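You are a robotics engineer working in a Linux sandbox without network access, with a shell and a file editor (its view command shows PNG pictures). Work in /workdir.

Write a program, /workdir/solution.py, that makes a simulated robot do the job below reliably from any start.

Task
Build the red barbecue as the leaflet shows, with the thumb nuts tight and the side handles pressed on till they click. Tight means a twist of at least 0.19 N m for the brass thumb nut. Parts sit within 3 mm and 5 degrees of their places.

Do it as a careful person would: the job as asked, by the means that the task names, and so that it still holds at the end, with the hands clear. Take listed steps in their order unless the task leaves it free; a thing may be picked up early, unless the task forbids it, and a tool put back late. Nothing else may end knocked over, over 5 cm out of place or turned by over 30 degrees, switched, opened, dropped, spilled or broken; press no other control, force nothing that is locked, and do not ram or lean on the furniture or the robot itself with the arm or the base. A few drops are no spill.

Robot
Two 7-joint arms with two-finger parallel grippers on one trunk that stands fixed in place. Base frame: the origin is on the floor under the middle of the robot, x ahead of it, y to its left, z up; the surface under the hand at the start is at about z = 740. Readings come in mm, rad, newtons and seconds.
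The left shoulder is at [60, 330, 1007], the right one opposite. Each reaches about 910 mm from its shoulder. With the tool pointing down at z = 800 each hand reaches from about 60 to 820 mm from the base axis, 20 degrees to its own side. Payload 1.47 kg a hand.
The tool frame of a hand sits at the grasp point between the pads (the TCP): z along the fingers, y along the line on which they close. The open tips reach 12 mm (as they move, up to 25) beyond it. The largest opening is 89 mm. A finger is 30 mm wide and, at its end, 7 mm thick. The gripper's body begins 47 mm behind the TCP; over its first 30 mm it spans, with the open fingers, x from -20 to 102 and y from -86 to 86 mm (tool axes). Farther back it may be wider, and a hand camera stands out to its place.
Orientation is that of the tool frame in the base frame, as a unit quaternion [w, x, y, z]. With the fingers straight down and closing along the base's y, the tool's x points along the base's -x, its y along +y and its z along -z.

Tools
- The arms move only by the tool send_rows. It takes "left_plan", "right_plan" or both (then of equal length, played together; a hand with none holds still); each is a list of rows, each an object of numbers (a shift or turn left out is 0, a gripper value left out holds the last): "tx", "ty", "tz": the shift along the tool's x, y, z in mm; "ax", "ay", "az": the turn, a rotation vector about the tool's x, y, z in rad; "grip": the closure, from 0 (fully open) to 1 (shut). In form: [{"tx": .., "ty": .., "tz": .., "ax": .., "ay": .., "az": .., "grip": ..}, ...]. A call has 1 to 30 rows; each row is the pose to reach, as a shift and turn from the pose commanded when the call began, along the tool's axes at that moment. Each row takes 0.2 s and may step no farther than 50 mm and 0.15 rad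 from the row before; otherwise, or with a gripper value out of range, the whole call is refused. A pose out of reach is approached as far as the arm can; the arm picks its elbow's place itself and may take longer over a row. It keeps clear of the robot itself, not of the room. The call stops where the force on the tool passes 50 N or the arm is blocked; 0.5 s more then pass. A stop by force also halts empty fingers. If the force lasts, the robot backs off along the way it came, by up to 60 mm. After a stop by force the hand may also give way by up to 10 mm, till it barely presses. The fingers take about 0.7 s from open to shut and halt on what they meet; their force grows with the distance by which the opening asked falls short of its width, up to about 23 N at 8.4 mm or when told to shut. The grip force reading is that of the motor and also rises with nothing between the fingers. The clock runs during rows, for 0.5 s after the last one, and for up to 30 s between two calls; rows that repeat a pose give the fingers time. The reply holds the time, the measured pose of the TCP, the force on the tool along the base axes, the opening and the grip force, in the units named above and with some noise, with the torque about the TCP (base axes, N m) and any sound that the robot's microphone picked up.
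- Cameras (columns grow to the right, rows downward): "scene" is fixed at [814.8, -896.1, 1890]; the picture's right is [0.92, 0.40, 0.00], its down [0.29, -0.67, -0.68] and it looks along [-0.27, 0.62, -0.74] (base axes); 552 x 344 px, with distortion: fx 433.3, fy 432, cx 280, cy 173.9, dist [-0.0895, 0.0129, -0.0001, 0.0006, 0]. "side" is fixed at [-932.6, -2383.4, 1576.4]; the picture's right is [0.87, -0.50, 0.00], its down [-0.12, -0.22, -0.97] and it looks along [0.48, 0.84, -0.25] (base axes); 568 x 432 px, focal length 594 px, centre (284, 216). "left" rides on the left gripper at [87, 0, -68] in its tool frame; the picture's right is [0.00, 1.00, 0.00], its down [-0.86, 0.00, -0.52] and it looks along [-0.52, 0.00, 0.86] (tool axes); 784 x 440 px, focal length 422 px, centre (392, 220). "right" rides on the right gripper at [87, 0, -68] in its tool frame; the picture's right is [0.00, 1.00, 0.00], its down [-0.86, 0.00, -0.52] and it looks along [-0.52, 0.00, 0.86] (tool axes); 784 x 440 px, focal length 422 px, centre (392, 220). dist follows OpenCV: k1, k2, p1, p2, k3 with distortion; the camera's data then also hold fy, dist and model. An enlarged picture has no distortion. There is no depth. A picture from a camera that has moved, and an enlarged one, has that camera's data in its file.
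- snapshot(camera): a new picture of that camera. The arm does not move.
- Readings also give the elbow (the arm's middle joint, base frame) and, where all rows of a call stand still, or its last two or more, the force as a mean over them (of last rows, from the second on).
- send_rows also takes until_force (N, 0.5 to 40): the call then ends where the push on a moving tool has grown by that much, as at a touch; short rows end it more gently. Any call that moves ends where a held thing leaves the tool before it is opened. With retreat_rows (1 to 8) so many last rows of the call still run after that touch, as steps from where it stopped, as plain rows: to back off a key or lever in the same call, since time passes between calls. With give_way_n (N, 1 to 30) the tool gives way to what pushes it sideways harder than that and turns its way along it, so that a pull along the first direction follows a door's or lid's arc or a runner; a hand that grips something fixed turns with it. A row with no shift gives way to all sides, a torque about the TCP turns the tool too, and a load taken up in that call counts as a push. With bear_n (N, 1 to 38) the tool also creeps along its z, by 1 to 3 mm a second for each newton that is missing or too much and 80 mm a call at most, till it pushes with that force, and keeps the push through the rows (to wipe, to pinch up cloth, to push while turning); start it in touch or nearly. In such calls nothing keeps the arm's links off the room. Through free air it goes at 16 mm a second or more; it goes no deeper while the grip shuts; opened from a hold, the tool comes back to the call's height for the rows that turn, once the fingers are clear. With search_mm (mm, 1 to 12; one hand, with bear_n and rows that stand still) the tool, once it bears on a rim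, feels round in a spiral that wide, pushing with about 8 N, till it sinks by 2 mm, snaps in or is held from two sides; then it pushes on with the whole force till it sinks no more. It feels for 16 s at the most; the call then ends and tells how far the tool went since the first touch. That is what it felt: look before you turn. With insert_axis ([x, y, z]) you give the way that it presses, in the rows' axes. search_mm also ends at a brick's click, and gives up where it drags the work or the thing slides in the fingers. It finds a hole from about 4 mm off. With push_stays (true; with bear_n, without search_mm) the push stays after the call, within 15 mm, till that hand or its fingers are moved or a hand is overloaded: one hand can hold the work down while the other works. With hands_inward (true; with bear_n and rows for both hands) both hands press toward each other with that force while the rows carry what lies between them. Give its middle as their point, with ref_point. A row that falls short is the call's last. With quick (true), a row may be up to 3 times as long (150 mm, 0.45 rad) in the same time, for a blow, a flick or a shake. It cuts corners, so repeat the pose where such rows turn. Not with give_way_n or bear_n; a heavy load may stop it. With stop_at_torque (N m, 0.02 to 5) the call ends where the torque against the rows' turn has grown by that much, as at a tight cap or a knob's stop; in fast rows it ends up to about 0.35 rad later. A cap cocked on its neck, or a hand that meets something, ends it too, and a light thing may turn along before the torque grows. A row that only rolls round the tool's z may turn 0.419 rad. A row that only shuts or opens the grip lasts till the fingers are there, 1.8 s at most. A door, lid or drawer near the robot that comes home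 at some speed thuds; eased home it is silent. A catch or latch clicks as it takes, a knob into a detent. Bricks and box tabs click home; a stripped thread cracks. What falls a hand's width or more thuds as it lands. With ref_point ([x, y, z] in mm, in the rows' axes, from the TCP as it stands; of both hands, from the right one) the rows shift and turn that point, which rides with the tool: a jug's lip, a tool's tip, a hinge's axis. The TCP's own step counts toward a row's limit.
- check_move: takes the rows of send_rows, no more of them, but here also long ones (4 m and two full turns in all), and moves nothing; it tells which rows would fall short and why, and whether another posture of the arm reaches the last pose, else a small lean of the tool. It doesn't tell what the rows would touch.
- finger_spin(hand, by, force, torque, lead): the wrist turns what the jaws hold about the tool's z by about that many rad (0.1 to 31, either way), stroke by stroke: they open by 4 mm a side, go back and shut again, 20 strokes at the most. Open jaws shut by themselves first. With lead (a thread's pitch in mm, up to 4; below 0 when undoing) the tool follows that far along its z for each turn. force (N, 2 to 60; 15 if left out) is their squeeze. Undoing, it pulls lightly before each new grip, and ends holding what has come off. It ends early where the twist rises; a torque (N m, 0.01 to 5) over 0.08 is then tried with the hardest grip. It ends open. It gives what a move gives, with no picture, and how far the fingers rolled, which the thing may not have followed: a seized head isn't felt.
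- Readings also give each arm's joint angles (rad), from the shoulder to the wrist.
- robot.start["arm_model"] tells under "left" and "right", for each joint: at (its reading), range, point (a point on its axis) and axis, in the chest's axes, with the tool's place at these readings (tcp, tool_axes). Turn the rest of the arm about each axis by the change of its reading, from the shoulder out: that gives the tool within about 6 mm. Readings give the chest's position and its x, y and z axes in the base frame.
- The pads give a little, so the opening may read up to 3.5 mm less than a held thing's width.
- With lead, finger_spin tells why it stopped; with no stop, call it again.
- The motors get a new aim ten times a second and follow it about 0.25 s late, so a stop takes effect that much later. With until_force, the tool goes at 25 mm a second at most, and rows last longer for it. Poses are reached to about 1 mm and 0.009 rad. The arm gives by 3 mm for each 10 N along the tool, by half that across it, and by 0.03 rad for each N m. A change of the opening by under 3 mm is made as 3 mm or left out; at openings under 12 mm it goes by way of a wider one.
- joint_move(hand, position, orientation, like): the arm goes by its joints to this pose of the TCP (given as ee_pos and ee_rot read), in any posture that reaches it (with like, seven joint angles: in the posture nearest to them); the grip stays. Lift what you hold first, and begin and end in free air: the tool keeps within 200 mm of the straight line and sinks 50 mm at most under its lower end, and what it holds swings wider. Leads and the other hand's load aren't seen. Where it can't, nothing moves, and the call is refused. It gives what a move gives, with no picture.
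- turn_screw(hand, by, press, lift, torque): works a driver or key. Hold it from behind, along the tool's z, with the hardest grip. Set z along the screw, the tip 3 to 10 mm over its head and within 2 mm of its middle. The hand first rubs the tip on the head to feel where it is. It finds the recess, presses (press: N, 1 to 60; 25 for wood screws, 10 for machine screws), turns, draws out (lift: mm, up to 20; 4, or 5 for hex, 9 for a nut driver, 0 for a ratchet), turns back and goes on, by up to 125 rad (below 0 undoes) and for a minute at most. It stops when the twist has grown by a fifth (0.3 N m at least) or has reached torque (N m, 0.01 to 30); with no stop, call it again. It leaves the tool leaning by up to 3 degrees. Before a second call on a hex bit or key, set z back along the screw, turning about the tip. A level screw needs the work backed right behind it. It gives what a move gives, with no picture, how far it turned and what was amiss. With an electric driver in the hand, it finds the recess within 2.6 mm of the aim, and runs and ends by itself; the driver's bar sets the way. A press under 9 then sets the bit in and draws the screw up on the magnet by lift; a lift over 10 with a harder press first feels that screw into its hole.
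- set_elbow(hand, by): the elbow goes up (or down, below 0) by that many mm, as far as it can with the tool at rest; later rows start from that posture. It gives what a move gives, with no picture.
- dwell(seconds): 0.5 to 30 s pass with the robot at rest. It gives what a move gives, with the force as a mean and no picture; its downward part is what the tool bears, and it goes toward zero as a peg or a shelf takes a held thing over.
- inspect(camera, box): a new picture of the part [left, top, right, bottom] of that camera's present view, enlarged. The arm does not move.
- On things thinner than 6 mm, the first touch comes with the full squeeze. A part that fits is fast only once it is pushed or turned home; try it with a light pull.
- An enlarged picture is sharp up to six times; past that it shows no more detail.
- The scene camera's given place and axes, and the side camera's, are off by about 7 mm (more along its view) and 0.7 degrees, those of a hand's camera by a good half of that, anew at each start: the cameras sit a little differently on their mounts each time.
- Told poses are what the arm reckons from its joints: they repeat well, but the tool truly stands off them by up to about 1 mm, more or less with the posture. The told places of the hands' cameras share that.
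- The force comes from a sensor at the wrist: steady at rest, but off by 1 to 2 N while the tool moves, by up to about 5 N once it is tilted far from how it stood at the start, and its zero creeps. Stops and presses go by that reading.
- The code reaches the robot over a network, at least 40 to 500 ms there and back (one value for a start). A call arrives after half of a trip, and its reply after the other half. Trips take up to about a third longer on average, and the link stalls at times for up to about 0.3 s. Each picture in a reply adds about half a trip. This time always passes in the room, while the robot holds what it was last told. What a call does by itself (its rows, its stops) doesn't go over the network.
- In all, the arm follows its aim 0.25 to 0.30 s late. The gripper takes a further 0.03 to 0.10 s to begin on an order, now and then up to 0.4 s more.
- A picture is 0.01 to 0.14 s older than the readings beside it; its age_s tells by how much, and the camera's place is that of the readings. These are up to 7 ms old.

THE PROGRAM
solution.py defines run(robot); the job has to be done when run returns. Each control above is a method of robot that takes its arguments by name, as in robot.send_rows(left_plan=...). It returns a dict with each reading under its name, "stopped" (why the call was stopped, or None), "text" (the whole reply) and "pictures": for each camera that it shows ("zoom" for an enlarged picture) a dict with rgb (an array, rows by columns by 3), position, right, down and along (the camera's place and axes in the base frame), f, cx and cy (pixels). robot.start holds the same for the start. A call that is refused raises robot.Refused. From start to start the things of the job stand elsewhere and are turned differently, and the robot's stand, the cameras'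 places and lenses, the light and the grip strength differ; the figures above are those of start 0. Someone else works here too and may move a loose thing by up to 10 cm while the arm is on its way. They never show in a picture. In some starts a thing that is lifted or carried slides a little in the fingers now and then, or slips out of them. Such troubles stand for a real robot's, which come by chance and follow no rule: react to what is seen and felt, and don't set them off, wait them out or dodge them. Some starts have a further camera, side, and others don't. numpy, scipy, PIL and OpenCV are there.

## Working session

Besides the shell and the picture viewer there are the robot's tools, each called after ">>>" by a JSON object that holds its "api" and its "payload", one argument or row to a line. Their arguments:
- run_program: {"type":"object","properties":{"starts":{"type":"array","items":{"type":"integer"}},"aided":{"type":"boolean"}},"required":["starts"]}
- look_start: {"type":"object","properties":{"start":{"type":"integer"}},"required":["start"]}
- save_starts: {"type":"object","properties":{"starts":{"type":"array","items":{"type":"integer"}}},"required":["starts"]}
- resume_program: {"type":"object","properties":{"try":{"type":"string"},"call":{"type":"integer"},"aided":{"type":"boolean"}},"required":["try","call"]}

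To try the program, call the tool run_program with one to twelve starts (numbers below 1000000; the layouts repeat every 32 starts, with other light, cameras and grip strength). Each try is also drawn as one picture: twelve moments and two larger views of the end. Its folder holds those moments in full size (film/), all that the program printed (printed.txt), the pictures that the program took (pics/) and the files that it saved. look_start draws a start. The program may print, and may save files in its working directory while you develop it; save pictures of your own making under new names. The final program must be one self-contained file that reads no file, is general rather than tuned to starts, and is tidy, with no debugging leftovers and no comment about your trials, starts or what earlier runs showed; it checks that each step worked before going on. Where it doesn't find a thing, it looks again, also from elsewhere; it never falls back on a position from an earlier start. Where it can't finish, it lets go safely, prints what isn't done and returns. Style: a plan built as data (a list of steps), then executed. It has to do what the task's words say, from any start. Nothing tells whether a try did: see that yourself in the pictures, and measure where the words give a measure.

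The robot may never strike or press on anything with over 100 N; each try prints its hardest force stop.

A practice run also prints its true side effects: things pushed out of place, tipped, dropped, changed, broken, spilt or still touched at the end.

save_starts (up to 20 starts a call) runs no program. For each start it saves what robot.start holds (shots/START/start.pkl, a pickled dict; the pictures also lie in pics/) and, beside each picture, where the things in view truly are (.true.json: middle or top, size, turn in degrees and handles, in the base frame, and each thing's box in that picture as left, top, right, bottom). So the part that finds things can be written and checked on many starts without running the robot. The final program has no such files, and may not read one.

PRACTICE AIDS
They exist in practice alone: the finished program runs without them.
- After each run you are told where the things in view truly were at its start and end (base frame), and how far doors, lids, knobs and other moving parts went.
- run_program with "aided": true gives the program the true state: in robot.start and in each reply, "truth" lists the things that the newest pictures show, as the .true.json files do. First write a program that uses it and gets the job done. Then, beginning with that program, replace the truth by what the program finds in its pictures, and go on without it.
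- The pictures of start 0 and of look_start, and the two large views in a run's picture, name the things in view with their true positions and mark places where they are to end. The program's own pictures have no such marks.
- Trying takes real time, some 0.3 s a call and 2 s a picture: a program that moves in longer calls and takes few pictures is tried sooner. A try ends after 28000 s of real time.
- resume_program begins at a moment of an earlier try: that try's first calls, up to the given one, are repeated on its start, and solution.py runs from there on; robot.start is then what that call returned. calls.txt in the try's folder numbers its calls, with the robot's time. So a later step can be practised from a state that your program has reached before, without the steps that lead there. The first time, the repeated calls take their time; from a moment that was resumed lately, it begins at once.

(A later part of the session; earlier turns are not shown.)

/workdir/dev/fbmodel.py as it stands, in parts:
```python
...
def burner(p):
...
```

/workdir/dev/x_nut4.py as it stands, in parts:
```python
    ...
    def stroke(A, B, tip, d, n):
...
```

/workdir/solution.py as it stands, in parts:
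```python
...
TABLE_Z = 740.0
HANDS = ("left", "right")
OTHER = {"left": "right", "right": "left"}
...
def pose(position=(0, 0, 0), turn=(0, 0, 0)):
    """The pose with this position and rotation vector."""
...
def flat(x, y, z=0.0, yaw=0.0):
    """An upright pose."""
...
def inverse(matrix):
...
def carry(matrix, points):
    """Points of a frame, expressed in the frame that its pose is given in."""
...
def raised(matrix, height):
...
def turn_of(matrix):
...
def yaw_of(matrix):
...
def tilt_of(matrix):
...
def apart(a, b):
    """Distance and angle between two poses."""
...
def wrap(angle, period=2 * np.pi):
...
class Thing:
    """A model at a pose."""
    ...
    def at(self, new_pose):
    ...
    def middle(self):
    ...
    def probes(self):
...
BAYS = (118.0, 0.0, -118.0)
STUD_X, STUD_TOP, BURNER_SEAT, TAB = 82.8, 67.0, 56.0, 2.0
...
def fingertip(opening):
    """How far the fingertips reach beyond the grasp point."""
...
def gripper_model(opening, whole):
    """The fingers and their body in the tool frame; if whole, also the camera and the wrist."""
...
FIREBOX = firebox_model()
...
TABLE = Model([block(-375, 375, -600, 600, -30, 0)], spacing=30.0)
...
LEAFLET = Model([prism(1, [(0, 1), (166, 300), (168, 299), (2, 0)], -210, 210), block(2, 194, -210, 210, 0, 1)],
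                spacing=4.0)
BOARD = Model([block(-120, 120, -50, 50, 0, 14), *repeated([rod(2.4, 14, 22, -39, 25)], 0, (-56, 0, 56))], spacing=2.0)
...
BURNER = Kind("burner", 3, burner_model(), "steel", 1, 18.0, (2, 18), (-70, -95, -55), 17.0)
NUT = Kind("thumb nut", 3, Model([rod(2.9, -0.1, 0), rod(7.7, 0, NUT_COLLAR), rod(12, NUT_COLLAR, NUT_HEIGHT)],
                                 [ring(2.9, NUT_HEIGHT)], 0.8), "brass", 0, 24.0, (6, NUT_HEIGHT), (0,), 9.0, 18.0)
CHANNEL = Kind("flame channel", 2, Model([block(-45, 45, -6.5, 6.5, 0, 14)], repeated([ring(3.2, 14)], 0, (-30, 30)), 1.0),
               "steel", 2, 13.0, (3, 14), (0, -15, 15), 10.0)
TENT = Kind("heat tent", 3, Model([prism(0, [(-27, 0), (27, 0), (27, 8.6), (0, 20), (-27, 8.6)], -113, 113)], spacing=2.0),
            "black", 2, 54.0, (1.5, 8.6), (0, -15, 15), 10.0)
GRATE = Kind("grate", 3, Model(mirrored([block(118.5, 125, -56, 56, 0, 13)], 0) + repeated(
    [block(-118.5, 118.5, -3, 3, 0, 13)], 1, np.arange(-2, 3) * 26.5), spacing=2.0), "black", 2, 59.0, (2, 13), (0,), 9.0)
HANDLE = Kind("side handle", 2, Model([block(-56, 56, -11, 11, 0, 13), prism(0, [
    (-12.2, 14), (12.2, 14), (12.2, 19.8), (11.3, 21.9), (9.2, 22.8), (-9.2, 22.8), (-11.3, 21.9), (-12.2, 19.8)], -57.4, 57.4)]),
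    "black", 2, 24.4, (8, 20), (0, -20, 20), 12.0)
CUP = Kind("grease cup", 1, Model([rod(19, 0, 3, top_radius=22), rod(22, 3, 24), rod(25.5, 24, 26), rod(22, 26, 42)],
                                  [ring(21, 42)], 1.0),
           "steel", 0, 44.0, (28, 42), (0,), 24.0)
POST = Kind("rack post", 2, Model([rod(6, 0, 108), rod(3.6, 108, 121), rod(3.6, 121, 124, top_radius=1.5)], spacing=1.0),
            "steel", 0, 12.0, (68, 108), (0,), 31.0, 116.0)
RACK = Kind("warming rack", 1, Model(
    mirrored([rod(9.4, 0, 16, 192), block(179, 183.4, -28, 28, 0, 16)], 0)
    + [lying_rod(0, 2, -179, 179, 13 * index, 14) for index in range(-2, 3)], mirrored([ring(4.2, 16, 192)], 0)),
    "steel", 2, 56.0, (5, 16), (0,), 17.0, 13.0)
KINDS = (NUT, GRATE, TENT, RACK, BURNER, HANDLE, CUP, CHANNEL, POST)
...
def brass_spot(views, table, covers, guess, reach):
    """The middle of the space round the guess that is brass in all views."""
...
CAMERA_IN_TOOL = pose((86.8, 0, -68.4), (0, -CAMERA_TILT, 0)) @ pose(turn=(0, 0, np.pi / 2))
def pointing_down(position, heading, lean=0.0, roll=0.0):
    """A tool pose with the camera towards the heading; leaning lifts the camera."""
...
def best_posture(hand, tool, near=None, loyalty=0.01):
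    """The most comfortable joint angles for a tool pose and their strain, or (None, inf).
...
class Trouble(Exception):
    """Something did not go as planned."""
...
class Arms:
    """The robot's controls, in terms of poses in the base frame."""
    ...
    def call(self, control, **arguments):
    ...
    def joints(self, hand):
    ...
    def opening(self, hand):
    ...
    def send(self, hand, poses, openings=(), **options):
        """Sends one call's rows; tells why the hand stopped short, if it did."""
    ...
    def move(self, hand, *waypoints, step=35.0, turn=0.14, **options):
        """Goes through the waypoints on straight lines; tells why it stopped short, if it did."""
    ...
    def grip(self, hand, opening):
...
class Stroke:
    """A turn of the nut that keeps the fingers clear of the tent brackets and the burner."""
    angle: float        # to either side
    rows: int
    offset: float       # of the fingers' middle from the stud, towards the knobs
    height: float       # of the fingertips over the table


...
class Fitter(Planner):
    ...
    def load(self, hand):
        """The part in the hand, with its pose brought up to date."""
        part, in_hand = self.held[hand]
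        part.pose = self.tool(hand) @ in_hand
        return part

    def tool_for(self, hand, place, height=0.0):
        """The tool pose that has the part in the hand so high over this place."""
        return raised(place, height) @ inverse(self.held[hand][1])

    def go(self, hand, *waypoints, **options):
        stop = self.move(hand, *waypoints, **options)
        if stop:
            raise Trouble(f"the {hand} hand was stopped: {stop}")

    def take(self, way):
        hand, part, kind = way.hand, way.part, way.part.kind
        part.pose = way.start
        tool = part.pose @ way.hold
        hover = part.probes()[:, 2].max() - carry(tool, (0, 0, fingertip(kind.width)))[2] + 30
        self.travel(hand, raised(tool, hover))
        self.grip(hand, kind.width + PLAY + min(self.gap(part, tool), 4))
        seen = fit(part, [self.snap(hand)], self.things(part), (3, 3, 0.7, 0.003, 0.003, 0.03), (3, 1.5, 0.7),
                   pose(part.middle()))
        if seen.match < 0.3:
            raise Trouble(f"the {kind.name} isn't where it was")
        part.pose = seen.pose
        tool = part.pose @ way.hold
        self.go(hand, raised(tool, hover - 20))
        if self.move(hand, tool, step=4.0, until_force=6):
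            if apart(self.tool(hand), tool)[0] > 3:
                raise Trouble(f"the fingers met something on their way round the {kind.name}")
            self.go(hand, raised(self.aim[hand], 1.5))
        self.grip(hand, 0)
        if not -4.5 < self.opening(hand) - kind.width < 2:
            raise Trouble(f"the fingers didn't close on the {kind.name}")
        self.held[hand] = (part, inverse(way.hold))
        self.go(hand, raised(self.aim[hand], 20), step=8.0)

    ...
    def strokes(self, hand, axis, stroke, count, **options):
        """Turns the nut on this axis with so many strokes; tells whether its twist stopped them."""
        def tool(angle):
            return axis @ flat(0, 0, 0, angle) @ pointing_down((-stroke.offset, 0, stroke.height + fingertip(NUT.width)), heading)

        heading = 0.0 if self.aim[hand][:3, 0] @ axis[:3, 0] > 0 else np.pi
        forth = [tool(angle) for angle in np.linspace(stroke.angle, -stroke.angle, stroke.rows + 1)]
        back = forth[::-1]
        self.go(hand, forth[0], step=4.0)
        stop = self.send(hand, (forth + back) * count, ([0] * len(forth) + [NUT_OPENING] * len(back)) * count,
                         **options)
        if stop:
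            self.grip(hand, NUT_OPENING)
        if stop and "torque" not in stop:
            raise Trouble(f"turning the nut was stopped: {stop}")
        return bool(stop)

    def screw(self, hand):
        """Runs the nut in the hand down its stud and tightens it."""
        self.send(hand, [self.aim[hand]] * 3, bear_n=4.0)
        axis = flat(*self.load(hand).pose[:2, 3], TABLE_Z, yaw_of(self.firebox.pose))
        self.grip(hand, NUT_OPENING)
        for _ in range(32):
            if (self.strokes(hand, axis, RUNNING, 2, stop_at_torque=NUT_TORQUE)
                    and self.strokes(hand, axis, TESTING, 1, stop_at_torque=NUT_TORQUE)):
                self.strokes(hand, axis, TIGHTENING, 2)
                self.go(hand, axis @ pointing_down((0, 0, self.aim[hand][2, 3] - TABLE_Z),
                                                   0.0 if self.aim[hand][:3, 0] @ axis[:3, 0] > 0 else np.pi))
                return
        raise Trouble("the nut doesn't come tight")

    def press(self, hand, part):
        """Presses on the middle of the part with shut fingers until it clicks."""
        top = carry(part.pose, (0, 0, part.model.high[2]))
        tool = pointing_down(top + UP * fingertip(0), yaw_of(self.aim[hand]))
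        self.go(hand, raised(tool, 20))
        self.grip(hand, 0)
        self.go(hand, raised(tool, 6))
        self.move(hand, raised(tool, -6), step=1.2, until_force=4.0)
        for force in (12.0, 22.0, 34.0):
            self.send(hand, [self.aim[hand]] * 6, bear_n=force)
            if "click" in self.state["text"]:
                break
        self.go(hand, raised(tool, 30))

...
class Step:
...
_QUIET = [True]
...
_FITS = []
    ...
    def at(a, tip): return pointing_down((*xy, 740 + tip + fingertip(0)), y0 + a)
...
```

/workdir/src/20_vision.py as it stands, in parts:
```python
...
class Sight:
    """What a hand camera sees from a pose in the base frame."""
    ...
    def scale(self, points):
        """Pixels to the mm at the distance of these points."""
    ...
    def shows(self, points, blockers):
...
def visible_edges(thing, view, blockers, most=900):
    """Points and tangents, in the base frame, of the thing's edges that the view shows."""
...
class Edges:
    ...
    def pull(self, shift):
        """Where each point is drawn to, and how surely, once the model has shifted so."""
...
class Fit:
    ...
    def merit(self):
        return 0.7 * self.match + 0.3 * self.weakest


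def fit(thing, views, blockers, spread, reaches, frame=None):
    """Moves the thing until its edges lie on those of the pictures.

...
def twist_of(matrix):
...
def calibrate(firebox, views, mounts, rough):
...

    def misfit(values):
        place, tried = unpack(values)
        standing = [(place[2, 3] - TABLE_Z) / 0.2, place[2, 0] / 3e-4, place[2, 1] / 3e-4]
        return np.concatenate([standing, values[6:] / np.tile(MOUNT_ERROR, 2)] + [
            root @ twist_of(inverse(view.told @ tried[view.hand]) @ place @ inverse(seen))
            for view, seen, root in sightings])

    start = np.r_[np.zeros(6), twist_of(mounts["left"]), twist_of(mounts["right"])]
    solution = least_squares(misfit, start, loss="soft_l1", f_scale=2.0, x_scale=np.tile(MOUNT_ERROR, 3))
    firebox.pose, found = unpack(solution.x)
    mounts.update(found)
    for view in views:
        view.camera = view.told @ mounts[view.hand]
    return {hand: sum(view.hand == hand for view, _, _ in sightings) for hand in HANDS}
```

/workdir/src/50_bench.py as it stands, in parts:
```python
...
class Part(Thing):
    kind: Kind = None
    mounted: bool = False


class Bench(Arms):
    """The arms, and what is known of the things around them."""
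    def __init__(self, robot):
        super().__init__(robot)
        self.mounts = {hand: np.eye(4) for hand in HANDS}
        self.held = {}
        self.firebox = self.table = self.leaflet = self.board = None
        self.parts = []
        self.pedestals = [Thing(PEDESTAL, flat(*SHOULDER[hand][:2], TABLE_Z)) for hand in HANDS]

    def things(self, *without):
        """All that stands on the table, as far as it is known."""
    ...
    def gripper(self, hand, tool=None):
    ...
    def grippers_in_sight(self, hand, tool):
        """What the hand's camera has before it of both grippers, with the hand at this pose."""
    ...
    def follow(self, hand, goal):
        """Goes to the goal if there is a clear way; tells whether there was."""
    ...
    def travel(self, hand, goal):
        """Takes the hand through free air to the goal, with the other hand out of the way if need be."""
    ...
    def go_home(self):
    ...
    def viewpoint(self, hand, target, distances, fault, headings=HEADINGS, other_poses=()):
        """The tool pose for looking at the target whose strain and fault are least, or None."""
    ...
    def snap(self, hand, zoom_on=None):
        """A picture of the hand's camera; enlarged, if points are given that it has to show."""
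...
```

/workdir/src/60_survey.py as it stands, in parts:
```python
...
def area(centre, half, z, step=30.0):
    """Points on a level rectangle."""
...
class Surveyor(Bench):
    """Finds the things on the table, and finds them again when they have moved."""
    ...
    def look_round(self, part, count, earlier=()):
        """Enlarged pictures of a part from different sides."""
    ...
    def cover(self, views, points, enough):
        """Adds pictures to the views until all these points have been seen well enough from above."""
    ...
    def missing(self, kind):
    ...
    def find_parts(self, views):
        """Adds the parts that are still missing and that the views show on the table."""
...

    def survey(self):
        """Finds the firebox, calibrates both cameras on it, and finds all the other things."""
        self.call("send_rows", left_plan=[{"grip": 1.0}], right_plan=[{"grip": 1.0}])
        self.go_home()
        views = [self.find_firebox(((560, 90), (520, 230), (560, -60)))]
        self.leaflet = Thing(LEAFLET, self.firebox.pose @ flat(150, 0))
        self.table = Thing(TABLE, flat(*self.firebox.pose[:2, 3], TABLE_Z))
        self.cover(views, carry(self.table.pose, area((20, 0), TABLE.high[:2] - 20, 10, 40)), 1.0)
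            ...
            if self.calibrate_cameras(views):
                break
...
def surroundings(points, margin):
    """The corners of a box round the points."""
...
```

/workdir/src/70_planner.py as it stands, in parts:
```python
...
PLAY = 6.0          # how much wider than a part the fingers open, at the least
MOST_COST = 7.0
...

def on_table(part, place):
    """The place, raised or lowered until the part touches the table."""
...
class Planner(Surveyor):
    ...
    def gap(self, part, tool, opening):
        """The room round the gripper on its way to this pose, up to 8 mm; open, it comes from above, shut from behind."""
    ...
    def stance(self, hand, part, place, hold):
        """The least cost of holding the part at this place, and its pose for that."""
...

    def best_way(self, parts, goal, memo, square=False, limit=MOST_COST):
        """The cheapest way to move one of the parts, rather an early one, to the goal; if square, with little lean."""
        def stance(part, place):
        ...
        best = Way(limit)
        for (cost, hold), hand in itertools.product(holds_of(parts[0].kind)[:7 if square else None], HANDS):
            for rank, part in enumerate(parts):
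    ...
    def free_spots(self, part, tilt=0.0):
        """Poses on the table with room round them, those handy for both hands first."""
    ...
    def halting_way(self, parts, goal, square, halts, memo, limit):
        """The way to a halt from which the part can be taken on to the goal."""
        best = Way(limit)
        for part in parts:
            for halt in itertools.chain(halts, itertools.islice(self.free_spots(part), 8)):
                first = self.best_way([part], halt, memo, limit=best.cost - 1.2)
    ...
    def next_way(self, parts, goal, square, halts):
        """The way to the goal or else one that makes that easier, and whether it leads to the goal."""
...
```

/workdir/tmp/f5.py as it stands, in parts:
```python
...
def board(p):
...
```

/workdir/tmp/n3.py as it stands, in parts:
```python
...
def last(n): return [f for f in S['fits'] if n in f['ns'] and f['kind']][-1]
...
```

```bash
cd /workdir; cat > src/80_fitter.py <<'E'


# ---------------------------------------------------------------------------------------------
# Taking and setting parts
# ---------------------------------------------------------------------------------------------

# How far a thing is likely to be off along and about the axes of a frame, and how far at the most.
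LYING = (3, 3, 0.7, 0.003, 0.003, 0.03), (10, 10, 0, 0, 0, 0.08)
IN_HAND = (3, 1, 3, 0.015, 0.08, 0.015), (20, 0, 12, 0, 0.25, 0)
LET_GO = (2, 2, 2, 0.03, 0.03, 0.03), (8, 8, 8, 0, 0, 0)
STANDING = (1.5, 1.5, 0, 0, 0, 0.005), (10, 10, 0, 0, 0, 0.03)
TOLERANCE = 2.8


def misfit(part, seat, standoff=0.0):
    """How far the part is from its seat, or from the stretch of this length above it; a turn counts too."""
    seat = nearest_alike(part, seat)
    ends = np.array([part.model.low, part.model.high]) * (part.kind.turns > 0, 0, 0)
    shifts = carry(part.pose, ends) - carry(seat, ends)
    shifts[:, 2] -= shifts[:, 2].clip(0, standoff)
    return max(np.linalg.norm(shifts, axis=1).max(), 35 * apart(part.pose, seat)[1])


class Handler(Planner):
    """Moves parts."""

    def load(self, hand):
        """The part in the hand, with its pose brought up to date."""
        part, in_hand = self.held[hand]
        part.pose = self.tool(hand) @ in_hand
        return part

    def tool_for(self, hand, place, height=0.0):
        """The tool pose that has the part in the hand so high over this place."""
        return raised(place, height) @ inverse(self.held[hand][1])

    def go(self, hand, *waypoints, **options):
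        stop = self.move(hand, *waypoints, **options)
        if stop:
            raise Trouble(f"the {hand} hand was stopped: {stop}")

    def over(self, part, tool, height):
        """The tool pose, raised until the fingertips are so high over the part."""
        tips = carry(tool, gripper_model(round(part.kind.width), False).corners)
        return raised(tool, part.probes()[:, 2].max() - tips[:, 2].min() + height)

    def hover(self, hand, part, hold):
        """Goes to above a hold on a resting part, and looks where exactly the part is."""
        self.travel(hand, self.over(part, part.pose @ hold, 30 + 0.5 * max(part.radius() - 60, 0)))
        seen = locate(part, [self.snap(hand)], self.things(part), *LYING, pose(part.middle()))
        if not seen.convinces():
            raise Trouble(f"the {part.kind.name} isn't where it was")
        part.pose = seen.pose

    def take(self, way):
        hand, part, kind = way.hand, way.part, way.part.kind
        part.pose = way.start
        self.hover(hand, part, way.hold)
        tool = part.pose @ way.hold
        self.misses.append(tool)
        self.grip(hand, kind.width + PLAY + np.clip(self.gap(part, tool, kind.width + PLAY), 0, 4))
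        self.go(hand, self.over(part, tool, 10))
        if self.move(hand, tool, step=4.0, until_force=6):
            if apart(self.tool(hand), tool)[0] > 3:
                raise Trouble(f"the fingers met something on their way round the {kind.name}")
            self.go(hand, raised(self.aim[hand], 1.5))
        self.grip(hand, 0)
        if not self.grips(hand, kind):
            raise Trouble(f"the fingers didn't close on the {kind.name}")
        self.held[hand] = (part, inverse(self.aim[hand]) @ part.pose)
        self.go(hand, raised(self.aim[hand], max(20, kind.lead + 5)), step=5.0, until_force=18)
        self.misses.pop()

    def grips(self, hand, kind):
        return -4.5 < self.opening(hand) - kind.width < 2

    def release(self, hand):
        part = self.load(hand)
        self.grip(hand, part.kind.width + PLAY)
        del self.held[hand]
        self.go(hand, self.over(part, self.aim[hand], 30), step=10.0)

    def drag(self, way):
        """Slides a part over the table with the shut fingertips on its top."""
        hand, part = way.hand, way.part
        self.grip(hand, 0)
        self.hover(hand, part, way.hold @ flat(0, 0, -40))
        tool = part.pose @ way.hold
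        self.misses.append(tool)
        self.go(hand, tool @ flat(0, 0, -40), tool @ flat(0, 0, -8), step=5.0, until_force=8)
        if not self.move(hand, tool @ flat(0, 0, 6), step=1.2, until_force=4):
            raise Trouble(f"the fingertips didn't meet the {part.kind.name}")
        pressing, slide = raised(self.aim[hand], -3.5), way.end @ inverse(way.start)
        self.go(hand, pressing, slide @ pressing, step=6.0)
        self.go(hand, raised(self.aim[hand], 6), raised(self.aim[hand], 6) @ flat(0, 0, -40), step=10.0)
        part.pose = slide @ part.pose

    def put_down(self, hand, place):
        """Sets the part in the hand on the table."""
        self.travel(hand, self.tool_for(hand, place, 30))
        if not self.move(hand, self.tool_for(hand, place, -15), step=2.5, until_force=4):
            raise Trouble(f"the {self.held[hand][0].kind.name} didn't come to rest on the table")
        part = self.held[hand][0]
        self.release(hand)
        part.pose = on_table(part, part.pose)

    def post_lookout(self, hand, part, tool):
        """Takes the other hand to where its camera tells most about a part that this hand has at this tool pose."""
        other, frame = OTHER[hand], pose(part.middle())
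        blockers = [*self.things(*(part for part, _ in self.held.values())), self.gripper(hand, tool)]
        lever = np.array([1, 1, 1, part.radius(), part.radius(), part.radius() * (part.kind.turns > 0) + 1e-3])

        def knowledge(camera, grippers):
            sight = Sight(camera, grippers)
            points, tangents = visible_edges(part, sight, blockers[:-1] if grippers else blockers, 60)
            if not len(points):
                return 0.0
            motion = sight.motion(points, tangents, frame)[2] / sight.scale(points) / lever
            return motion.T @ motion

        known = knowledge(tool @ CAMERA_IN_TOOL, self.grippers_in_sight(hand, tool)[:1]) + 0.1 * np.eye(6)

        def fault(sight):
            seen = knowledge(sight.camera, [sight.grippers[0], blockers[-1]])
            doubt = np.sqrt(np.diag(np.linalg.inv(known + seen))[:6 if part.kind.turns else 5].sum())
            return 3 * doubt + np.linalg.norm(sight.camera[:3, 3] - frame[:3, 3]) / 500

        lookout, _ = self.viewpoint(other, part.middle(), (300 + part.radius() / 2, 480), fault,
                                    other_poses=[tool, self.aim[hand], raised(tool, 60)])
        if lookout is not None:
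            self.follow(other, lookout)

    def measure(self, hand, part, doubt, frame):
        """Finds a part at the firebox, near this hand, in the pictures of both hands."""
        other, views = OTHER[hand], [self.snap(hand)]
        if self.sight(other, self.tool(other)).shows(part.probes(), self.things(part)).mean() > 0.15:
            views.append(self.snap(other, surroundings(part.probes(), 50)))
        blockers = self.things(self.firebox)
        firebox = locate(self.firebox, views, blockers, *STANDING, self.firebox.pose)
        if firebox.match < 0.25:
            raise Trouble("the firebox isn't where it was")
        self.shift_firebox(firebox.pose)
        for view in views:
            seen = fit(self.firebox, [view], blockers, (1, 1, 1, 0.003, 0.003, 0.003), (1.5, 0.8, 0.4), view.camera)
            if seen.match > 0.3:
                view.camera = self.firebox.pose @ inverse(seen.pose) @ view.camera
        seen = locate(part, views, self.things(part), *doubt, frame)
        if not seen.convinces():
            raise Trouble(f"the {part.kind.name} isn't where it should be")
        part.pose = seen.pose

    def measure_load(self, hand):
        part = self.load(hand)
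        if not self.grips(hand, part.kind):
            raise Trouble(f"the {part.kind.name} isn't in the fingers any more")
        self.measure(hand, part, IN_HAND, self.tool(hand) @ flat(0, 0, 15))
        self.held[hand] = (part, inverse(self.tool(hand)) @ part.pose)

    def height_over(self, hand, place):
        return (self.load(hand).middle() - self.load(hand).at(place).middle())[2]

    def push(self, hand, force, rows, **options):
        """Bears straight down with this force."""
        self.send(hand, [self.aim[hand]] * rows, bear_n=force, insert_axis=(-self.aim[hand][2, :3]).tolist(), **options)

    def seat(self, hand, place, standoff):
        """Lines the part in the hand up by sight, and lowers it to no more than the standoff over this place."""
        part, seat = self.load(hand), inverse(self.firebox.pose) @ place
        below = [thing.probes()[:, 2].max() for thing in (self.firebox, *self.parts_on_firebox())]
        height = max(TABLE_Z + FIREBOX.high[2] + 20 - place[2, 3], part.kind.lead + 20)
        self.travel(hand, self.tool_for(hand, place, height))
        self.post_lookout(hand, Part(part.model, place, part.kind), self.tool_for(hand, place))
        self.measure_load(hand)
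        self.misses.append(self.tool_for(hand, place))
        for attempt in range(4):
            place = nearest_alike(part, self.firebox.pose @ seat)
            if self.gap(part, self.tool_for(hand, place), part.kind.width) < -1.5:
                break
            entry = part.kind.lead + 4
            self.go(hand, self.tool_for(hand, place, max(self.height_over(hand, place), entry)), step=10.0)
            if not self.move(hand, self.tool_for(hand, place, entry), step=5.0, until_force=8):
                self.move(hand, self.tool_for(hand, place, -3), step=1.2, until_force=7 if attempt else 5)
            if attempt and standoff + 1.5 < self.height_over(hand, place) < entry:
                self.push(hand, 9.0, 2, search_mm=3)
            self.measure_load(hand)
            if misfit(part, self.firebox.pose @ seat, standoff) < TOLERANCE:
                self.misses.pop()
                return
            self.go(hand, raised(self.aim[hand], max(entry - self.height_over(hand, place), 5)), step=4.0, until_force=18)
        raise Trouble(f"the {part.kind.name} doesn't go into its seat")


# ---------------------------------------------------------------------------------------------
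# Fastening parts
# ---------------------------------------------------------------------------------------------

NUT_TORQUE = 0.2
NUT_OPENING = 29.0


@dataclass
class Stroke:
    """A turn of the nut that keeps the fingers clear of the tent brackets and the burner."""
    angle: float        # to either side
    rows: int
    offset: float       # of the fingers' middle from the stud, towards the knobs
    height: float       # of the fingertips over the table

    def poses(self, axis, heading, lean):
        """The tool poses of the stroke about this axis on the table."""
        tips = (-self.offset, 0, self.height + 15 * np.sin(lean))
        tool = pointing_down(tips, heading, lean * np.cos(heading)) @ flat(0, 0, -fingertip(NUT.width))
        return [axis @ flat(0, 0, 0, angle) @ tool for angle in np.linspace(self.angle, -self.angle, self.rows + 1)]


RUNNING, TESTING, TIGHTENING = Stroke(0.42, 6, 8.5, 69.5), Stroke(0.3, 12, 6.0, 67.0), Stroke(0.3, 5, 6.0, 67.0)


def least_lean(hand, axis):
    """How far the hand has to lean to reach a nut on this axis."""
    for lean in np.arange(7) * 0.05:
        if all(best_posture(hand, tool)[1] < 0.8 for tool in RUNNING.poses(axis, 0.0, lean)[::3]):
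            return lean
    return np.inf


class Fastener(Handler):
    """Turns the nuts and presses the handles."""

    def stud_under(self, place):
        return flat(*place[:2, 3], TABLE_Z, yaw_of(self.firebox.pose))

    def turners(self, place):
        """The hands that can best turn a nut at this place."""
        leans = {hand: least_lean(hand, self.stud_under(place)) for hand in HANDS}
        return tuple(hand for hand in HANDS if leans[hand] <= min(leans.values()))

    def start_thread(self, hand):
        """Turns the nut in the hand into its thread, and tries it with a light pull."""
        axis = self.stud_under(self.load(hand).pose)
        pressing = raised(self.aim[hand], -1.2)

        def turned(angle):
            return axis @ flat(0, 0, 0, angle) @ inverse(axis) @ pressing

        self.go(hand, turned(0.2), turned(-0.2), turn=0.1)
        holds = self.move(hand, raised(turned(-0.2), 4), step=0.6, until_force=3)
        return holds

    def strokes(self, hand, axis, stroke, count, **options):
        """Turns the nut on this axis with so many strokes; tells whether its twist stopped them."""
        forth = stroke.poses(axis, 0.0 if self.aim[hand][:3, 0] @ axis[:3, 0] > 0 else np.pi, least_lean(hand, axis))
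        if apart(self.aim[hand], forth[0])[0] > 0.1:
            self.go(hand, forth[0], step=4.0)
        stop = self.send(hand, (forth + forth[::-1]) * count, np.repeat([0, NUT_OPENING] * count, len(forth)), **options)
        if stop:
            self.grip(hand, NUT_OPENING)
        if stop and "torque" not in stop:
            raise Trouble(f"turning the nut was stopped: {stop}")
        return bool(stop)

    def screw(self, hand, part):
        """Runs the nut between the open fingers down its stud and tightens it."""
        axis = self.stud_under(part.pose)
        running = TIGHTENING if least_lean(hand, axis) else RUNNING
        self.grip(hand, NUT_OPENING)
        for _ in range(int(13 / running.angle)):
            if (self.strokes(hand, axis, running, 2, stop_at_torque=NUT_TORQUE)
                    and self.strokes(hand, axis, TESTING, 1, stop_at_torque=NUT_TORQUE)):
                self.strokes(hand, axis, TIGHTENING, 2)
                self.go(hand, TIGHTENING.poses(axis, 0.0 if self.aim[hand][:3, 0] @ axis[:3, 0] > 0 else np.pi,
                                               least_lean(hand, axis))[2])
                return
        raise Trouble("the nut doesn't come tight")

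    def press(self, hand, part):
        """Presses on the middle of the part with shut fingers until it clicks."""
        top = carry(part.pose, (0, 0, part.model.high[2]))
        tool = flat(*top) @ flat(*-carry(flat(0, 0) @ pose(turn=turn_of(self.aim[hand])), (0, 0, fingertip(0)))) @ pose(turn=turn_of(self.aim[hand]))
        self.grip(hand, 0)
        self.go(hand, raised(tool, 12))
        self.move(hand, raised(tool, -6), step=1.2, until_force=4.0)
        for force in (12.0, 22.0, 34.0):
            self.push(hand, force, 6)
            if "click" in self.state["text"]:
                break
        self.go(hand, raised(tool, 30), step=10.0)
E
cat > src/85_plan.py <<'E'


# ---------------------------------------------------------------------------------------------
# The plan
# ---------------------------------------------------------------------------------------------

@dataclass(eq=False)
class Step:
    """A part, its seat in the firebox's frame, and how it is fastened there."""
    name: str
    kind: Kind
    seat: np.ndarray
    fastening: str = None


def row(kind, names, x, ys, z, yaw=0.0, fastening=None):
    return [Step(f"{name} {kind.name}".strip(), kind, flat(x, y, z, yaw), fastening) for name, y in zip(names, ys)]


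THREE = ("left", "middle", "right")
PLAN = [
    *row(BURNER, THREE, STUD_X, BAYS, BURNER_SEAT),
    *row(NUT, THREE, STUD_X, BAYS, BURNER_SEAT + TAB, fastening="screw"),
    *row(CHANNEL, HANDS, 12, (59, -59), 58.8, np.pi / 2),
    *row(TENT, THREE, 0, BAYS, 81),
    *row(GRATE, THREE[::-1], 0, BAYS[::-1], 104.8),
    *row(HANDLE, HANDS, 0, (209, -209), 79, fastening="click"),
    *row(CUP, [""], -102, [-212], 47.3),
    *row(POST, HANDS, 112, (192, -192), 75),
    *row(RACK, [""], 112, [0], 183, np.pi / 2),
]
STANDOFF = {None: 0.0, "screw": 8.0, "click": 11.0}     # how high over its seat a part rests before it is fastened


class Builder(Fastener):
    """Carries out the plan."""

    def advance(self, step, later):
        """Moves a part to the step's seat and fastens it, or else to where that is easier."""
        goal = self.firebox.pose @ step.seat
        halts = [self.firebox.pose @ other.seat for other in later if other.kind is step.kind and not other.fastening]
        turners = self.turners(goal) if step.fastening == "screw" else ()
        parts = sorted((part for part in self.parts if part.kind is step.kind and not part.step),
                       key=lambda part: -part.middle()[1] * step.seat[1, 3])
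        way, direct = self.next_way(parts, goal, turners, halts)
        hand, part = way.hand, way.part
        self.busy_with = part
        if step.kind is NUT:
            self.inspect_nut(part)
            way, direct = self.next_way([part], goal, turners, halts)
            hand = way.hand
        if way.dragged:
            self.drag(way)
            return
        self.take(way)
        if way.end[2, 3] < TABLE_Z + 30:
            self.put_down(hand, way.end)
            return
        self.seat(hand, way.end, STANDOFF[step.fastening])
        if step.fastening == "screw":
            self.start_thread(hand)
            self.screw(hand, self.load(hand))
        if step.fastening == "click":
            self.push(hand, 15.0, 6)
        self.release(hand)
        if step.fastening == "click":
            self.press(hand, part)
        if step.fastening:
            part.pose = nearest_alike(part, self.firebox.pose @ step.seat)
        self.measure(hand, part, LET_GO, pose(part.middle()))
        if direct and misfit(part, self.firebox.pose @ step.seat) < TOLERANCE:
            part.step = step

    def done(self, step):
        return any(part.step is step for part in self.parts)

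    def recover(self):
        """Frees the hands after a trouble, and looks where the things round it are now."""
        spots = [self.busy_with.middle()] if self.busy_with else []
        for hand, (part, _) in list(self.held.items()):
            spots = [self.load(hand).middle()]
            if self.grips(hand, part.kind):
                self.move(hand, raised(self.aim[hand], part.kind.lead + 5), step=4.0, until_force=18)
                self.put_down(hand, min((self.stance(hand, part, spot, inverse(self.held[hand][1]))
                                         for spot in itertools.islice(self.free_spots(part), 10)), key=lambda pair: pair[0])[1])
            else:
                del self.held[hand]
                self.parts.remove(part)
        for hand in HANDS:
            if self.aim[hand][2, 3] < TABLE_Z + 150:
                self.grip(hand, min(self.opening(hand) + PLAY, 88))
                self.move(hand, raised(self.aim[hand], 60), step=5.0, until_force=18)
        self.look_again(spots[0])
E
python3 - <<'E'
import re
def sub(f,a,b,n=1):
    s=open(f).read(); assert a in s,(f,a); open(f,'w').write(s.replace(a,b) if n==0 else s.replace(a,b,n))
sub('src/20_vision.py','''        return 0.7 * self.match + 0.3 * self.weakest
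''','''        return 0.7 * self.match + 0.3 * self.weakest

    def convinces(self):
        return self.match > 0.38 and self.weakest > 0.25
''')
sub('src/20_vision.py','''    def misfit(values):
        place, tried''','''    def errors(values):
        place, tried''')
sub('src/20_vision.py','least_squares(misfit,','least_squares(errors,')
sub('src/50_bench.py','    mounted: bool = False\n','    step: object = None     # the step that it has been mounted for\n')
sub('src/50_bench.py','''        self.parts = []
''','''        self.parts = []
        self.busy_with = None
''')
sub('src/70_planner.py','''def on_table(part, place):''','''def nearest_alike(part, place):
    """The pose nearest to the part's own in which it looks the same as at this one."""
    turn = yaw_of(inverse(place) @ part.pose)
    return place @ flat(0, 0, 0, turn - wrap(turn, 2 * np.pi / part.kind.turns) if part.kind.turns else turn)


def on_table(part, place):''')
s=open('src/70_planner.py').read()
s=s.replace('def best_way(self, parts, goal, memo, square=False, limit=MOST_COST):','def best_way(self, parts, goal, memo, turners=(), limit=MOST_COST):')
s=s.replace('''to the goal; if square, with little lean."""''','''to the goal.

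        If hands are named that are to turn it there, one of these takes it, with little lean.
        """''')
s=s.replace('[:7 if square else None], HANDS)','[:7 if turners else None], turners or HANDS)').replace('square','turners')
open('src/70_planner.py','w').write(s)
sub('src/60_survey.py','''    def survey(self):''','''    def parts_on_firebox(self):
        loads = [part for part, _ in self.held.values()]
        return [part for part in self.parts if part not in loads and part.middle()[2] > TABLE_Z + 40
                and (np.abs(carry(inverse(self.firebox.pose), part.middle())[:2]) < (160, 240)).all()]

    def shift_firebox(self, new_pose):
        for part in self.parts_on_firebox():
            part.pose = new_pose @ inverse(self.firebox.pose) @ part.pose
        self.firebox.pose = new_pose

    def inspect_nut(self, part):
        views = self.look_round(part, 2)
        centre = brass_spot(views, self.table, self.things(part, *self.parts), part.middle(), 16)
        seen = fit_nut(centre, views, self.things(part))
        if not seen.convinces():
            raise Trouble("the thumb nut isn't where it was")
        part.pose = seen.pose

    def review(self, views):
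        """Corrects the poses of the loose parts that the views show, and forgets those that have gone."""
        for part in [part for part in self.parts if not part.step]:
            blockers = self.things(part)
            showing = [view for view in views if view.shows(part.probes(), blockers).mean() > 0.6]
            if showing:
                seen = fit(part, showing, blockers, LYING[0], (3, 1.5, 1), pose(part.middle()))
                if seen.convinces():
                    part.pose = seen.pose
                else:
                    self.parts.remove(part)

    def look_again(self, spot):
        """Looks round this spot, and farther while a part is missing, for things that have moved."""
        self.call("send_rows", left_plan=[{"grip": 1.0}], right_plan=[{"grip": 1.0}])
        points, views = carry(self.table.pose, area((0, 0), TABLE.high[:2] - 10, 10, 40)), []
        for radius, enough in ((220, 1.4), (1500, 1.4), (1500, 2.8)):
            self.cover(views, points[np.linalg.norm((points - spot)[:, :2], axis=1) < radius], enough)
            self.review(views)
            self.find_parts(views)
            if not any(map(self.missing, KINDS)):
                return

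    def survey(self):''')
E
cat > dev/hooks.py <<'E'


# ---- development hooks (never part of the final program) ----
import pickle, time, os, json, traceback
np.set_printoptions(suppress=True, linewidth=200, precision=2)
_LOG = open('dev.txt', 'w'); _T0 = time.time(); _N = [0]; _VIEWS = []; _FITS = []; _QUIET = [True]; _TRACE = []
def say(*a): print(f'[{_N[0]}]', *a, file=_LOG, flush=True)
def tw(M): return twist_of(M) * [1, 1, 1, 1e3, 1e3, 1e3]
_call = Arms.call
def _logged_call(self, control, **k):
    try: r = _call(self, control, **k)
    except Trouble as e: say('REFUSED', e); raise
    _N[0] += 1
    _TRACE.append((_N[0], control, {a: b for a, b in k.items() if not a.endswith('_plan')}, {a: b for a, b in r.items() if a != 'pictures'}))
    extra = ' / '.join(l for l in r['text'].split('\n') if not l.startswith(('left_', 'right_', 'chest', 'time', 'left joints', 'right joints', 'stopped in row')))[:400]
    stop = str(r.get('stopped')).split('; the commanded')[0]
    if (r.get('stopped') and 'changed by as much' not in stop) or control not in ('send_rows', 'snapshot', 'inspect', 'joint_move') or 'bear_n' in k or any(w in r['text'] for w in ('reach', 'sound', 'heard', 'click', 'thud')):
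        say(control, 'stopped:', stop, '|', extra, *[(h, self.force(h).round(1), self.tool(h)[2, 3]) for h in HANDS if 'bear_n' in k and h + '_plan' in k])
    return r
Arms.call = _logged_call
_snap = Bench.snap
def _logged_snap(self, hand, zoom_on=None):
    v = _snap(self, hand, zoom_on); v.n = _N[0]; v.zoom = zoom_on is not None
    _VIEWS.append(dict(n=v.n, hand=hand, zoom=v.zoom, opening=self.opening(hand), tool=self.tool(hand), other=(self.tool(OTHER[hand]), self.opening(OTHER[hand])), told=v.told, focal=v.focal, centre=v.centre)); return v
Bench.snap = _logged_snap
_travel = Bench.travel
def _logged_travel(self, hand, goal):
    _travel(self, hand, goal)
    _QUIET[0] or say('travel', hand, goal[:3, 3].round(), 'err', np.round(apart(goal, self.tool(hand)), 3), 'q', self.joints(hand).round(1))
Bench.travel = _logged_travel
def part_list(b): return [(p.kind.name, p.pose, PLAN.index(p.step) if p.step else None) for p in b.parts]
def save_state(b, **more):
    pickle.dump(dict(views=_VIEWS, fits=_FITS, trace=_TRACE, mounts=b.mounts, firebox=b.firebox and b.firebox.pose, table=b.table and b.table.pose, leaflet=b.leaflet and b.leaflet.pose, board=b.board and b.board.pose, parts=part_list(b), **more), open('state.pkl', 'wb'))
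def start_number(): return int(os.getcwd().split('start')[-1])
KBN = {k.name: k for k in KINDS}
def restore(b, S):
    b.mounts = S['mounts']; b.firebox = Thing(FIREBOX, S['firebox']); b.table = Thing(TABLE, S['table']); b.leaflet = Thing(LEAFLET, S['leaflet']); b.board = S['board'] is not None and Thing(BOARD, S['board']) or None
    def step_of(n, T, m):
        if m is True: return min((s for s in PLAN if s.kind.name == n), key=lambda s: apart(b.firebox.pose @ s.seat, T)[0])
        return None if m is None or m is False else PLAN[m]
    b.parts = [Part(KBN[n].model, T, KBN[n], step_of(n, T, m)) for n, T, m in S['parts']]; b.aim = S['aim']
    b.held = {h: (b.parts[i], T) for h, (i, T) in S.get('held', {}).items()}
    if S.get('busy') is not None: b.busy_with = b.parts[S['busy']]
_CK = {}
def checkpoint(b, note):
    _CK[_N[0]] = dict(n=_N[0], note=note, time=b.state['time'], aim=dict(b.aim), mounts=b.mounts, firebox=b.firebox.pose, table=b.table.pose, leaflet=b.leaflet.pose, board=b.board and b.board.pose, parts=part_list(b),
                      held={h: (b.parts.index(p), T) for h, (p, T) in b.held.items()}, busy=b.parts.index(b.busy_with) if b.busy_with in b.parts else None)
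    pickle.dump(_CK, open('ck.pkl', 'wb')); say('===', note, 't %.0f cpu %.0f real %.0f' % (b.state['time'], time.process_time(), time.time() - _T0)); save_state(b)
def resumed(b):
    """the checkpoint named in tmp/resume.txt (run folder, key), if this is a resumed try"""
    if b.state['time'] < 1: return None
    run, k = open('/workdir/tmp/resume.txt').read().split(); S = pickle.load(open(f'/workdir/runs/{run}/ck.pkl', 'rb'))[int(k)]
    restore(b, S); _N[0] = S['n']; say('resumed', run, k, S['time'], b.state['time']); return S
def wrap_method(cls, name, after):
    old = getattr(cls, name)
    def new(self, *a, **k):
        r = old(self, *a, **k); after(self, r, *a, **k); return r
    setattr(cls, name, new)
def F(b, hand): return 'F', b.force(hand).round(1), 'w', b.opening(hand)
def name_of(thing): return getattr(getattr(thing, 'kind', None), 'name', 'firebox' if thing.model is FIREBOX else '-')
_locate = locate
def locate(thing, views, blockers, spread, bounds, frame):
    r = _locate(thing, views, blockers, spread, bounds, frame)
    say('   loc', name_of(thing), [v.n for v in views], '%.2f/%.2f' % (r.match, r.weakest), 'moved', tw(inverse(frame) @ r.pose @ inverse(thing.pose) @ frame).round(1))
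    _FITS.append(dict(ns=[v.n for v in views], cams=[v.camera for v in views], kind=[k.name for k in KINDS if k.model is thing.model], start=thing.pose, pose=r.pose, frame=frame, doubt=(spread, bounds),
                      blockers=[(name_of(t), t.pose) for t in blockers if name_of(t) != '-']))
    return r
_fit_nut = fit_nut
def fit_nut(*a):
    r = _fit_nut(*a); say('   fit_nut %.2f/%.2f' % (r.match, r.weakest), r.pose[:3, 3].round(1), 'tilt %.2f' % tilt_of(r.pose)); return r
_misfit = misfit
def misfit(part, seat, standoff=0.0):
    r = _misfit(part, seat, standoff); say('   misfit %.1f' % r, tw(inverse(nearest_alike(part, seat)) @ part.pose).round(1)); return r
wrap_method(Planner, 'next_way', lambda b, r, *a: say('WAY', r[0].hand, 'cost %.2f' % r[0].cost, 'lean %.2f' % np.arcsin((r[0].start @ r[0].hold)[2, 0]), 'from', r[0].start[:3, 3].round(), 'to', r[0].end[:3, 3].round(), 'direct' if r[1] else 'DRAG' if r[0].dragged else 'HALT'))
wrap_method(Handler, 'take', lambda b, r, way: say('took', *F(b, way.hand)))
wrap_method(Fastener, 'screw', lambda b, r, hand, *a: say('screwed', *F(b, hand), 't', b.state['time']))
wrap_method(Fastener, 'start_thread', lambda b, r, hand, *a: say('thread', r, *F(b, hand), b.tool(hand)[2, 3]))
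wrap_method(Surveyor, 'find_parts', lambda b, r, *a: say('missing', [(k.name, b.missing(k)) for k in KINDS if b.missing(k)]))
_review = Surveyor.review
def review(b, views):
    before = list(b.parts); _review(b, views); say('review lost', [(p.kind.name, p.middle().round()) for p in before if p not in b.parts])
Surveyor.review = review
E
cat > dev/x_run.py <<'E'

def run(robot):
    b = Builder(robot); steps = list(eval(open('/workdir/tmp/last.txt').read()))
    try:
        S = resumed(b)
        if S is None: b.survey()
        _QUIET[0] = False
        if S and S.get('note', '').startswith('TROUBLE'): b.recover()
        for k in steps:
            for leg in range(5):
                if b.done(PLAN[k]): break
                checkpoint(b, f'STEP {k} {PLAN[k].name}')
                try: b.advance(PLAN[k], PLAN[k + 1:])
                except Trouble as e:
                    checkpoint(b, f'TROUBLE {e}'); b.recover()
            if not b.done(PLAN[k]): say('NOT DONE', k); break
        checkpoint(b, 'END'); b.go_home()
    except Exception:
        say(traceback.format_exc()); save_state(b)
E
cat > tmp/log.sh <<'E'
#!/bin/bash
# log.sh RUN [width] : the short form of a dev log
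cd /workdir; for d in runs/$1*; do echo "## $d"
grep -v "travel\|loc firebox" $d/dev.txt | sed 's/stopped: stopped in row/row/; s/the force on the tool changed by as much as was asked/touch/; s/np.float64//g; s/array//g; s/  */ /g; s/\[ /[/g' | cut -c1-${2:-230}; cat $d/printed.txt; done
E
echo "024_start65 11" > tmp/resume.txt; echo "range(11,20)" > tmp/last.txt; ./build.sh dev/x_run.py; python3 -m pyflakes solution.py 2>/dev/null | head; cat dev/mock.py
```

```text
from lib import *
class Mock:
    class Refused(Exception): pass
    def __init__(s):
        s.T={h:HOME[h] for h in HANDS}; s.q={h:best_posture(h,HOME[h])[0] for h in HANDS}; s.w={h:0. for h in HANDS}; s.t=0; s.start=s.reply()
    def reply(s,text=''):
        r=dict(stopped=None,text=text,time=s.t)
        for h in HANDS:
            x,y,z,w=Rotation.from_matrix(s.T[h][:3,:3]).as_quat()
            r.update({h+'_ee_pos':s.T[h][:3,3].tolist(),h+'_ee_rot':[w,x,y,z],h+'_joint angles':s.q[h],h+'_gripper_width':s.w[h],h+'_contact_force':[0,0,0],h+'_ft_torque':[0,0,0],h+'_elbow':limb_points(h,s.q[h])[0]})
        return r
    def send_rows(s,**k):
        for h in HANDS:
            T0=s.T[h]
            for r in k.get(h+'_plan',[]):
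                v=[r.get(n,0) for n in ROW_KEYS]; T=T0@pose(v[:3],v[3:]); d,a=apart(T,s.T[h]); assert d<50.1 and a<.42,(d,a)
                q=best_posture(h,T,s.q[h])[0]; s.t+=.2
                if q is None: return s.reply('out of reach')
                s.T[h],s.q[h]=T,q
                if 'grip' in r: s.w[h]=88.7*(1-r['grip'])
        s.t+=.5; return s.reply()
    def joint_move(s,hand,position,orientation,like):
        w,x,y,z=orientation; s.T[hand]=pose(position,Rotation.from_quat([x,y,z,w]).as_rotvec()); s.q[hand]=np.array(like); s.t+=4; return s.reply()
    def pic(s,h):
        C=s.T[h]@CAMERA_IN_TOOL; return dict(rgb=np.zeros((440,784,3),np.uint8),position=C[:3,3],right=C[:3,0],down=C[:3,1],along=C[:3,2],f=422,cx=392,cy=220)
    def snapshot(s,camera): return dict(pictures={camera:s.pic(camera)},text='')
    def inspect(s,camera,box): return dict(pictures={'zoom':s.pic(camera)},text='')
```

>>> {"api": "resume_program", "payload": {
  "try": "024_start65",
  "call": 231
}}

```text
start 65: the program ran to its end; ended at 561 s after 103 calls; force stops 0; side effects: tg grate2 is still touched; picture: runs/028_start65/film.png
truly, at the start (base frame, mm): red firebox middle [591.0, -23.0, 796.0], turned -87.0 degrees; short burner tube middle [368.0, -307.0, 749.0], turned -81.0 degrees; short heat tent middle [588.0, -492.0, 750.0], turned -3.0 degrees; narrow iron grate middle [386.0, 309.0, 746.0], turned -94.0 degrees; short burner tube middle [379.0, -375.0, 749.0], turned -85.0 degrees; short heat tent middle [681.0, -478.0, 750.0], turned -3.0 degrees; narrow iron grate middle [424.0, 467.0, 746.0], turned -90.0 degrees; short burner tube middle [365.0, -451.0, 749.0], turned -82.0 degrees; short heat tent middle [844.0, -482.0,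 750.0], turned -47.0 degrees; narrow iron grate middle [635.0, 363.0, 746.0], turned -4.0 degrees; flame channel middle [339.0, 200.0, 747.0], turned 2.0 degrees; rack post middle [494.0, -523.0, 806.0], turned -88.0 degrees; flame channel middle [393.0, -104.0, 747.0], turned -110.0 degrees; rack post middle [496.0, -573.0, 806.0], turned -88.0 degrees; warming rack middle [302.0, -40.0, 748.0], turned -90.0 degrees; grease cup middle [754.0, -315.0, 761.0], turned 99.0 degrees
truly, at the end (base frame, mm): red firebox middle [591.0, -23.0, 796.0], turned -87.0 degrees; short burner tube middle [597.0, 105.0, 804.0], turned -87.0 degrees; short heat tent middle [606.0, -13.0, 830.0], turned 93.0 degrees; narrow iron grate middle [611.0, -131.0, 851.0], turned -87.0 degrees; short burner tube middle [602.0, -13.0, 805.0], turned -87.0 degrees; short heat tent middle [599.0, 105.0, 830.0], turned 93.0 degrees; narrow iron grate middle [605.0, -13.0, 851.0], turned -87.0 degrees; short heat tent middle [612.0, -130.0, 830.0], turned -87.0 degrees; narrow iron grate middle [608.0, 105.0, 878.0], turned -88.0 degrees; flame channel middle [614.0, 46.0, 805.0], turned 93.0 degrees; rack post middle [494.0, -523.0, 806.0], turned -88.0 degrees; flame channel middle [392.0, -104.0, 747.0], turned -111.0 degrees; rack post middle [496.0, -573.0, 806.0], turned -88.0 degrees; warming rack middle [302.0, -40.0, 748.0], turned -90.0 degrees; grease cup middle [754.0, -315.0, 761.0], turned 99.0 degrees; brass thumb nut middle [360.0, -570.0, 761.0], turned -132.0 degrees
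```

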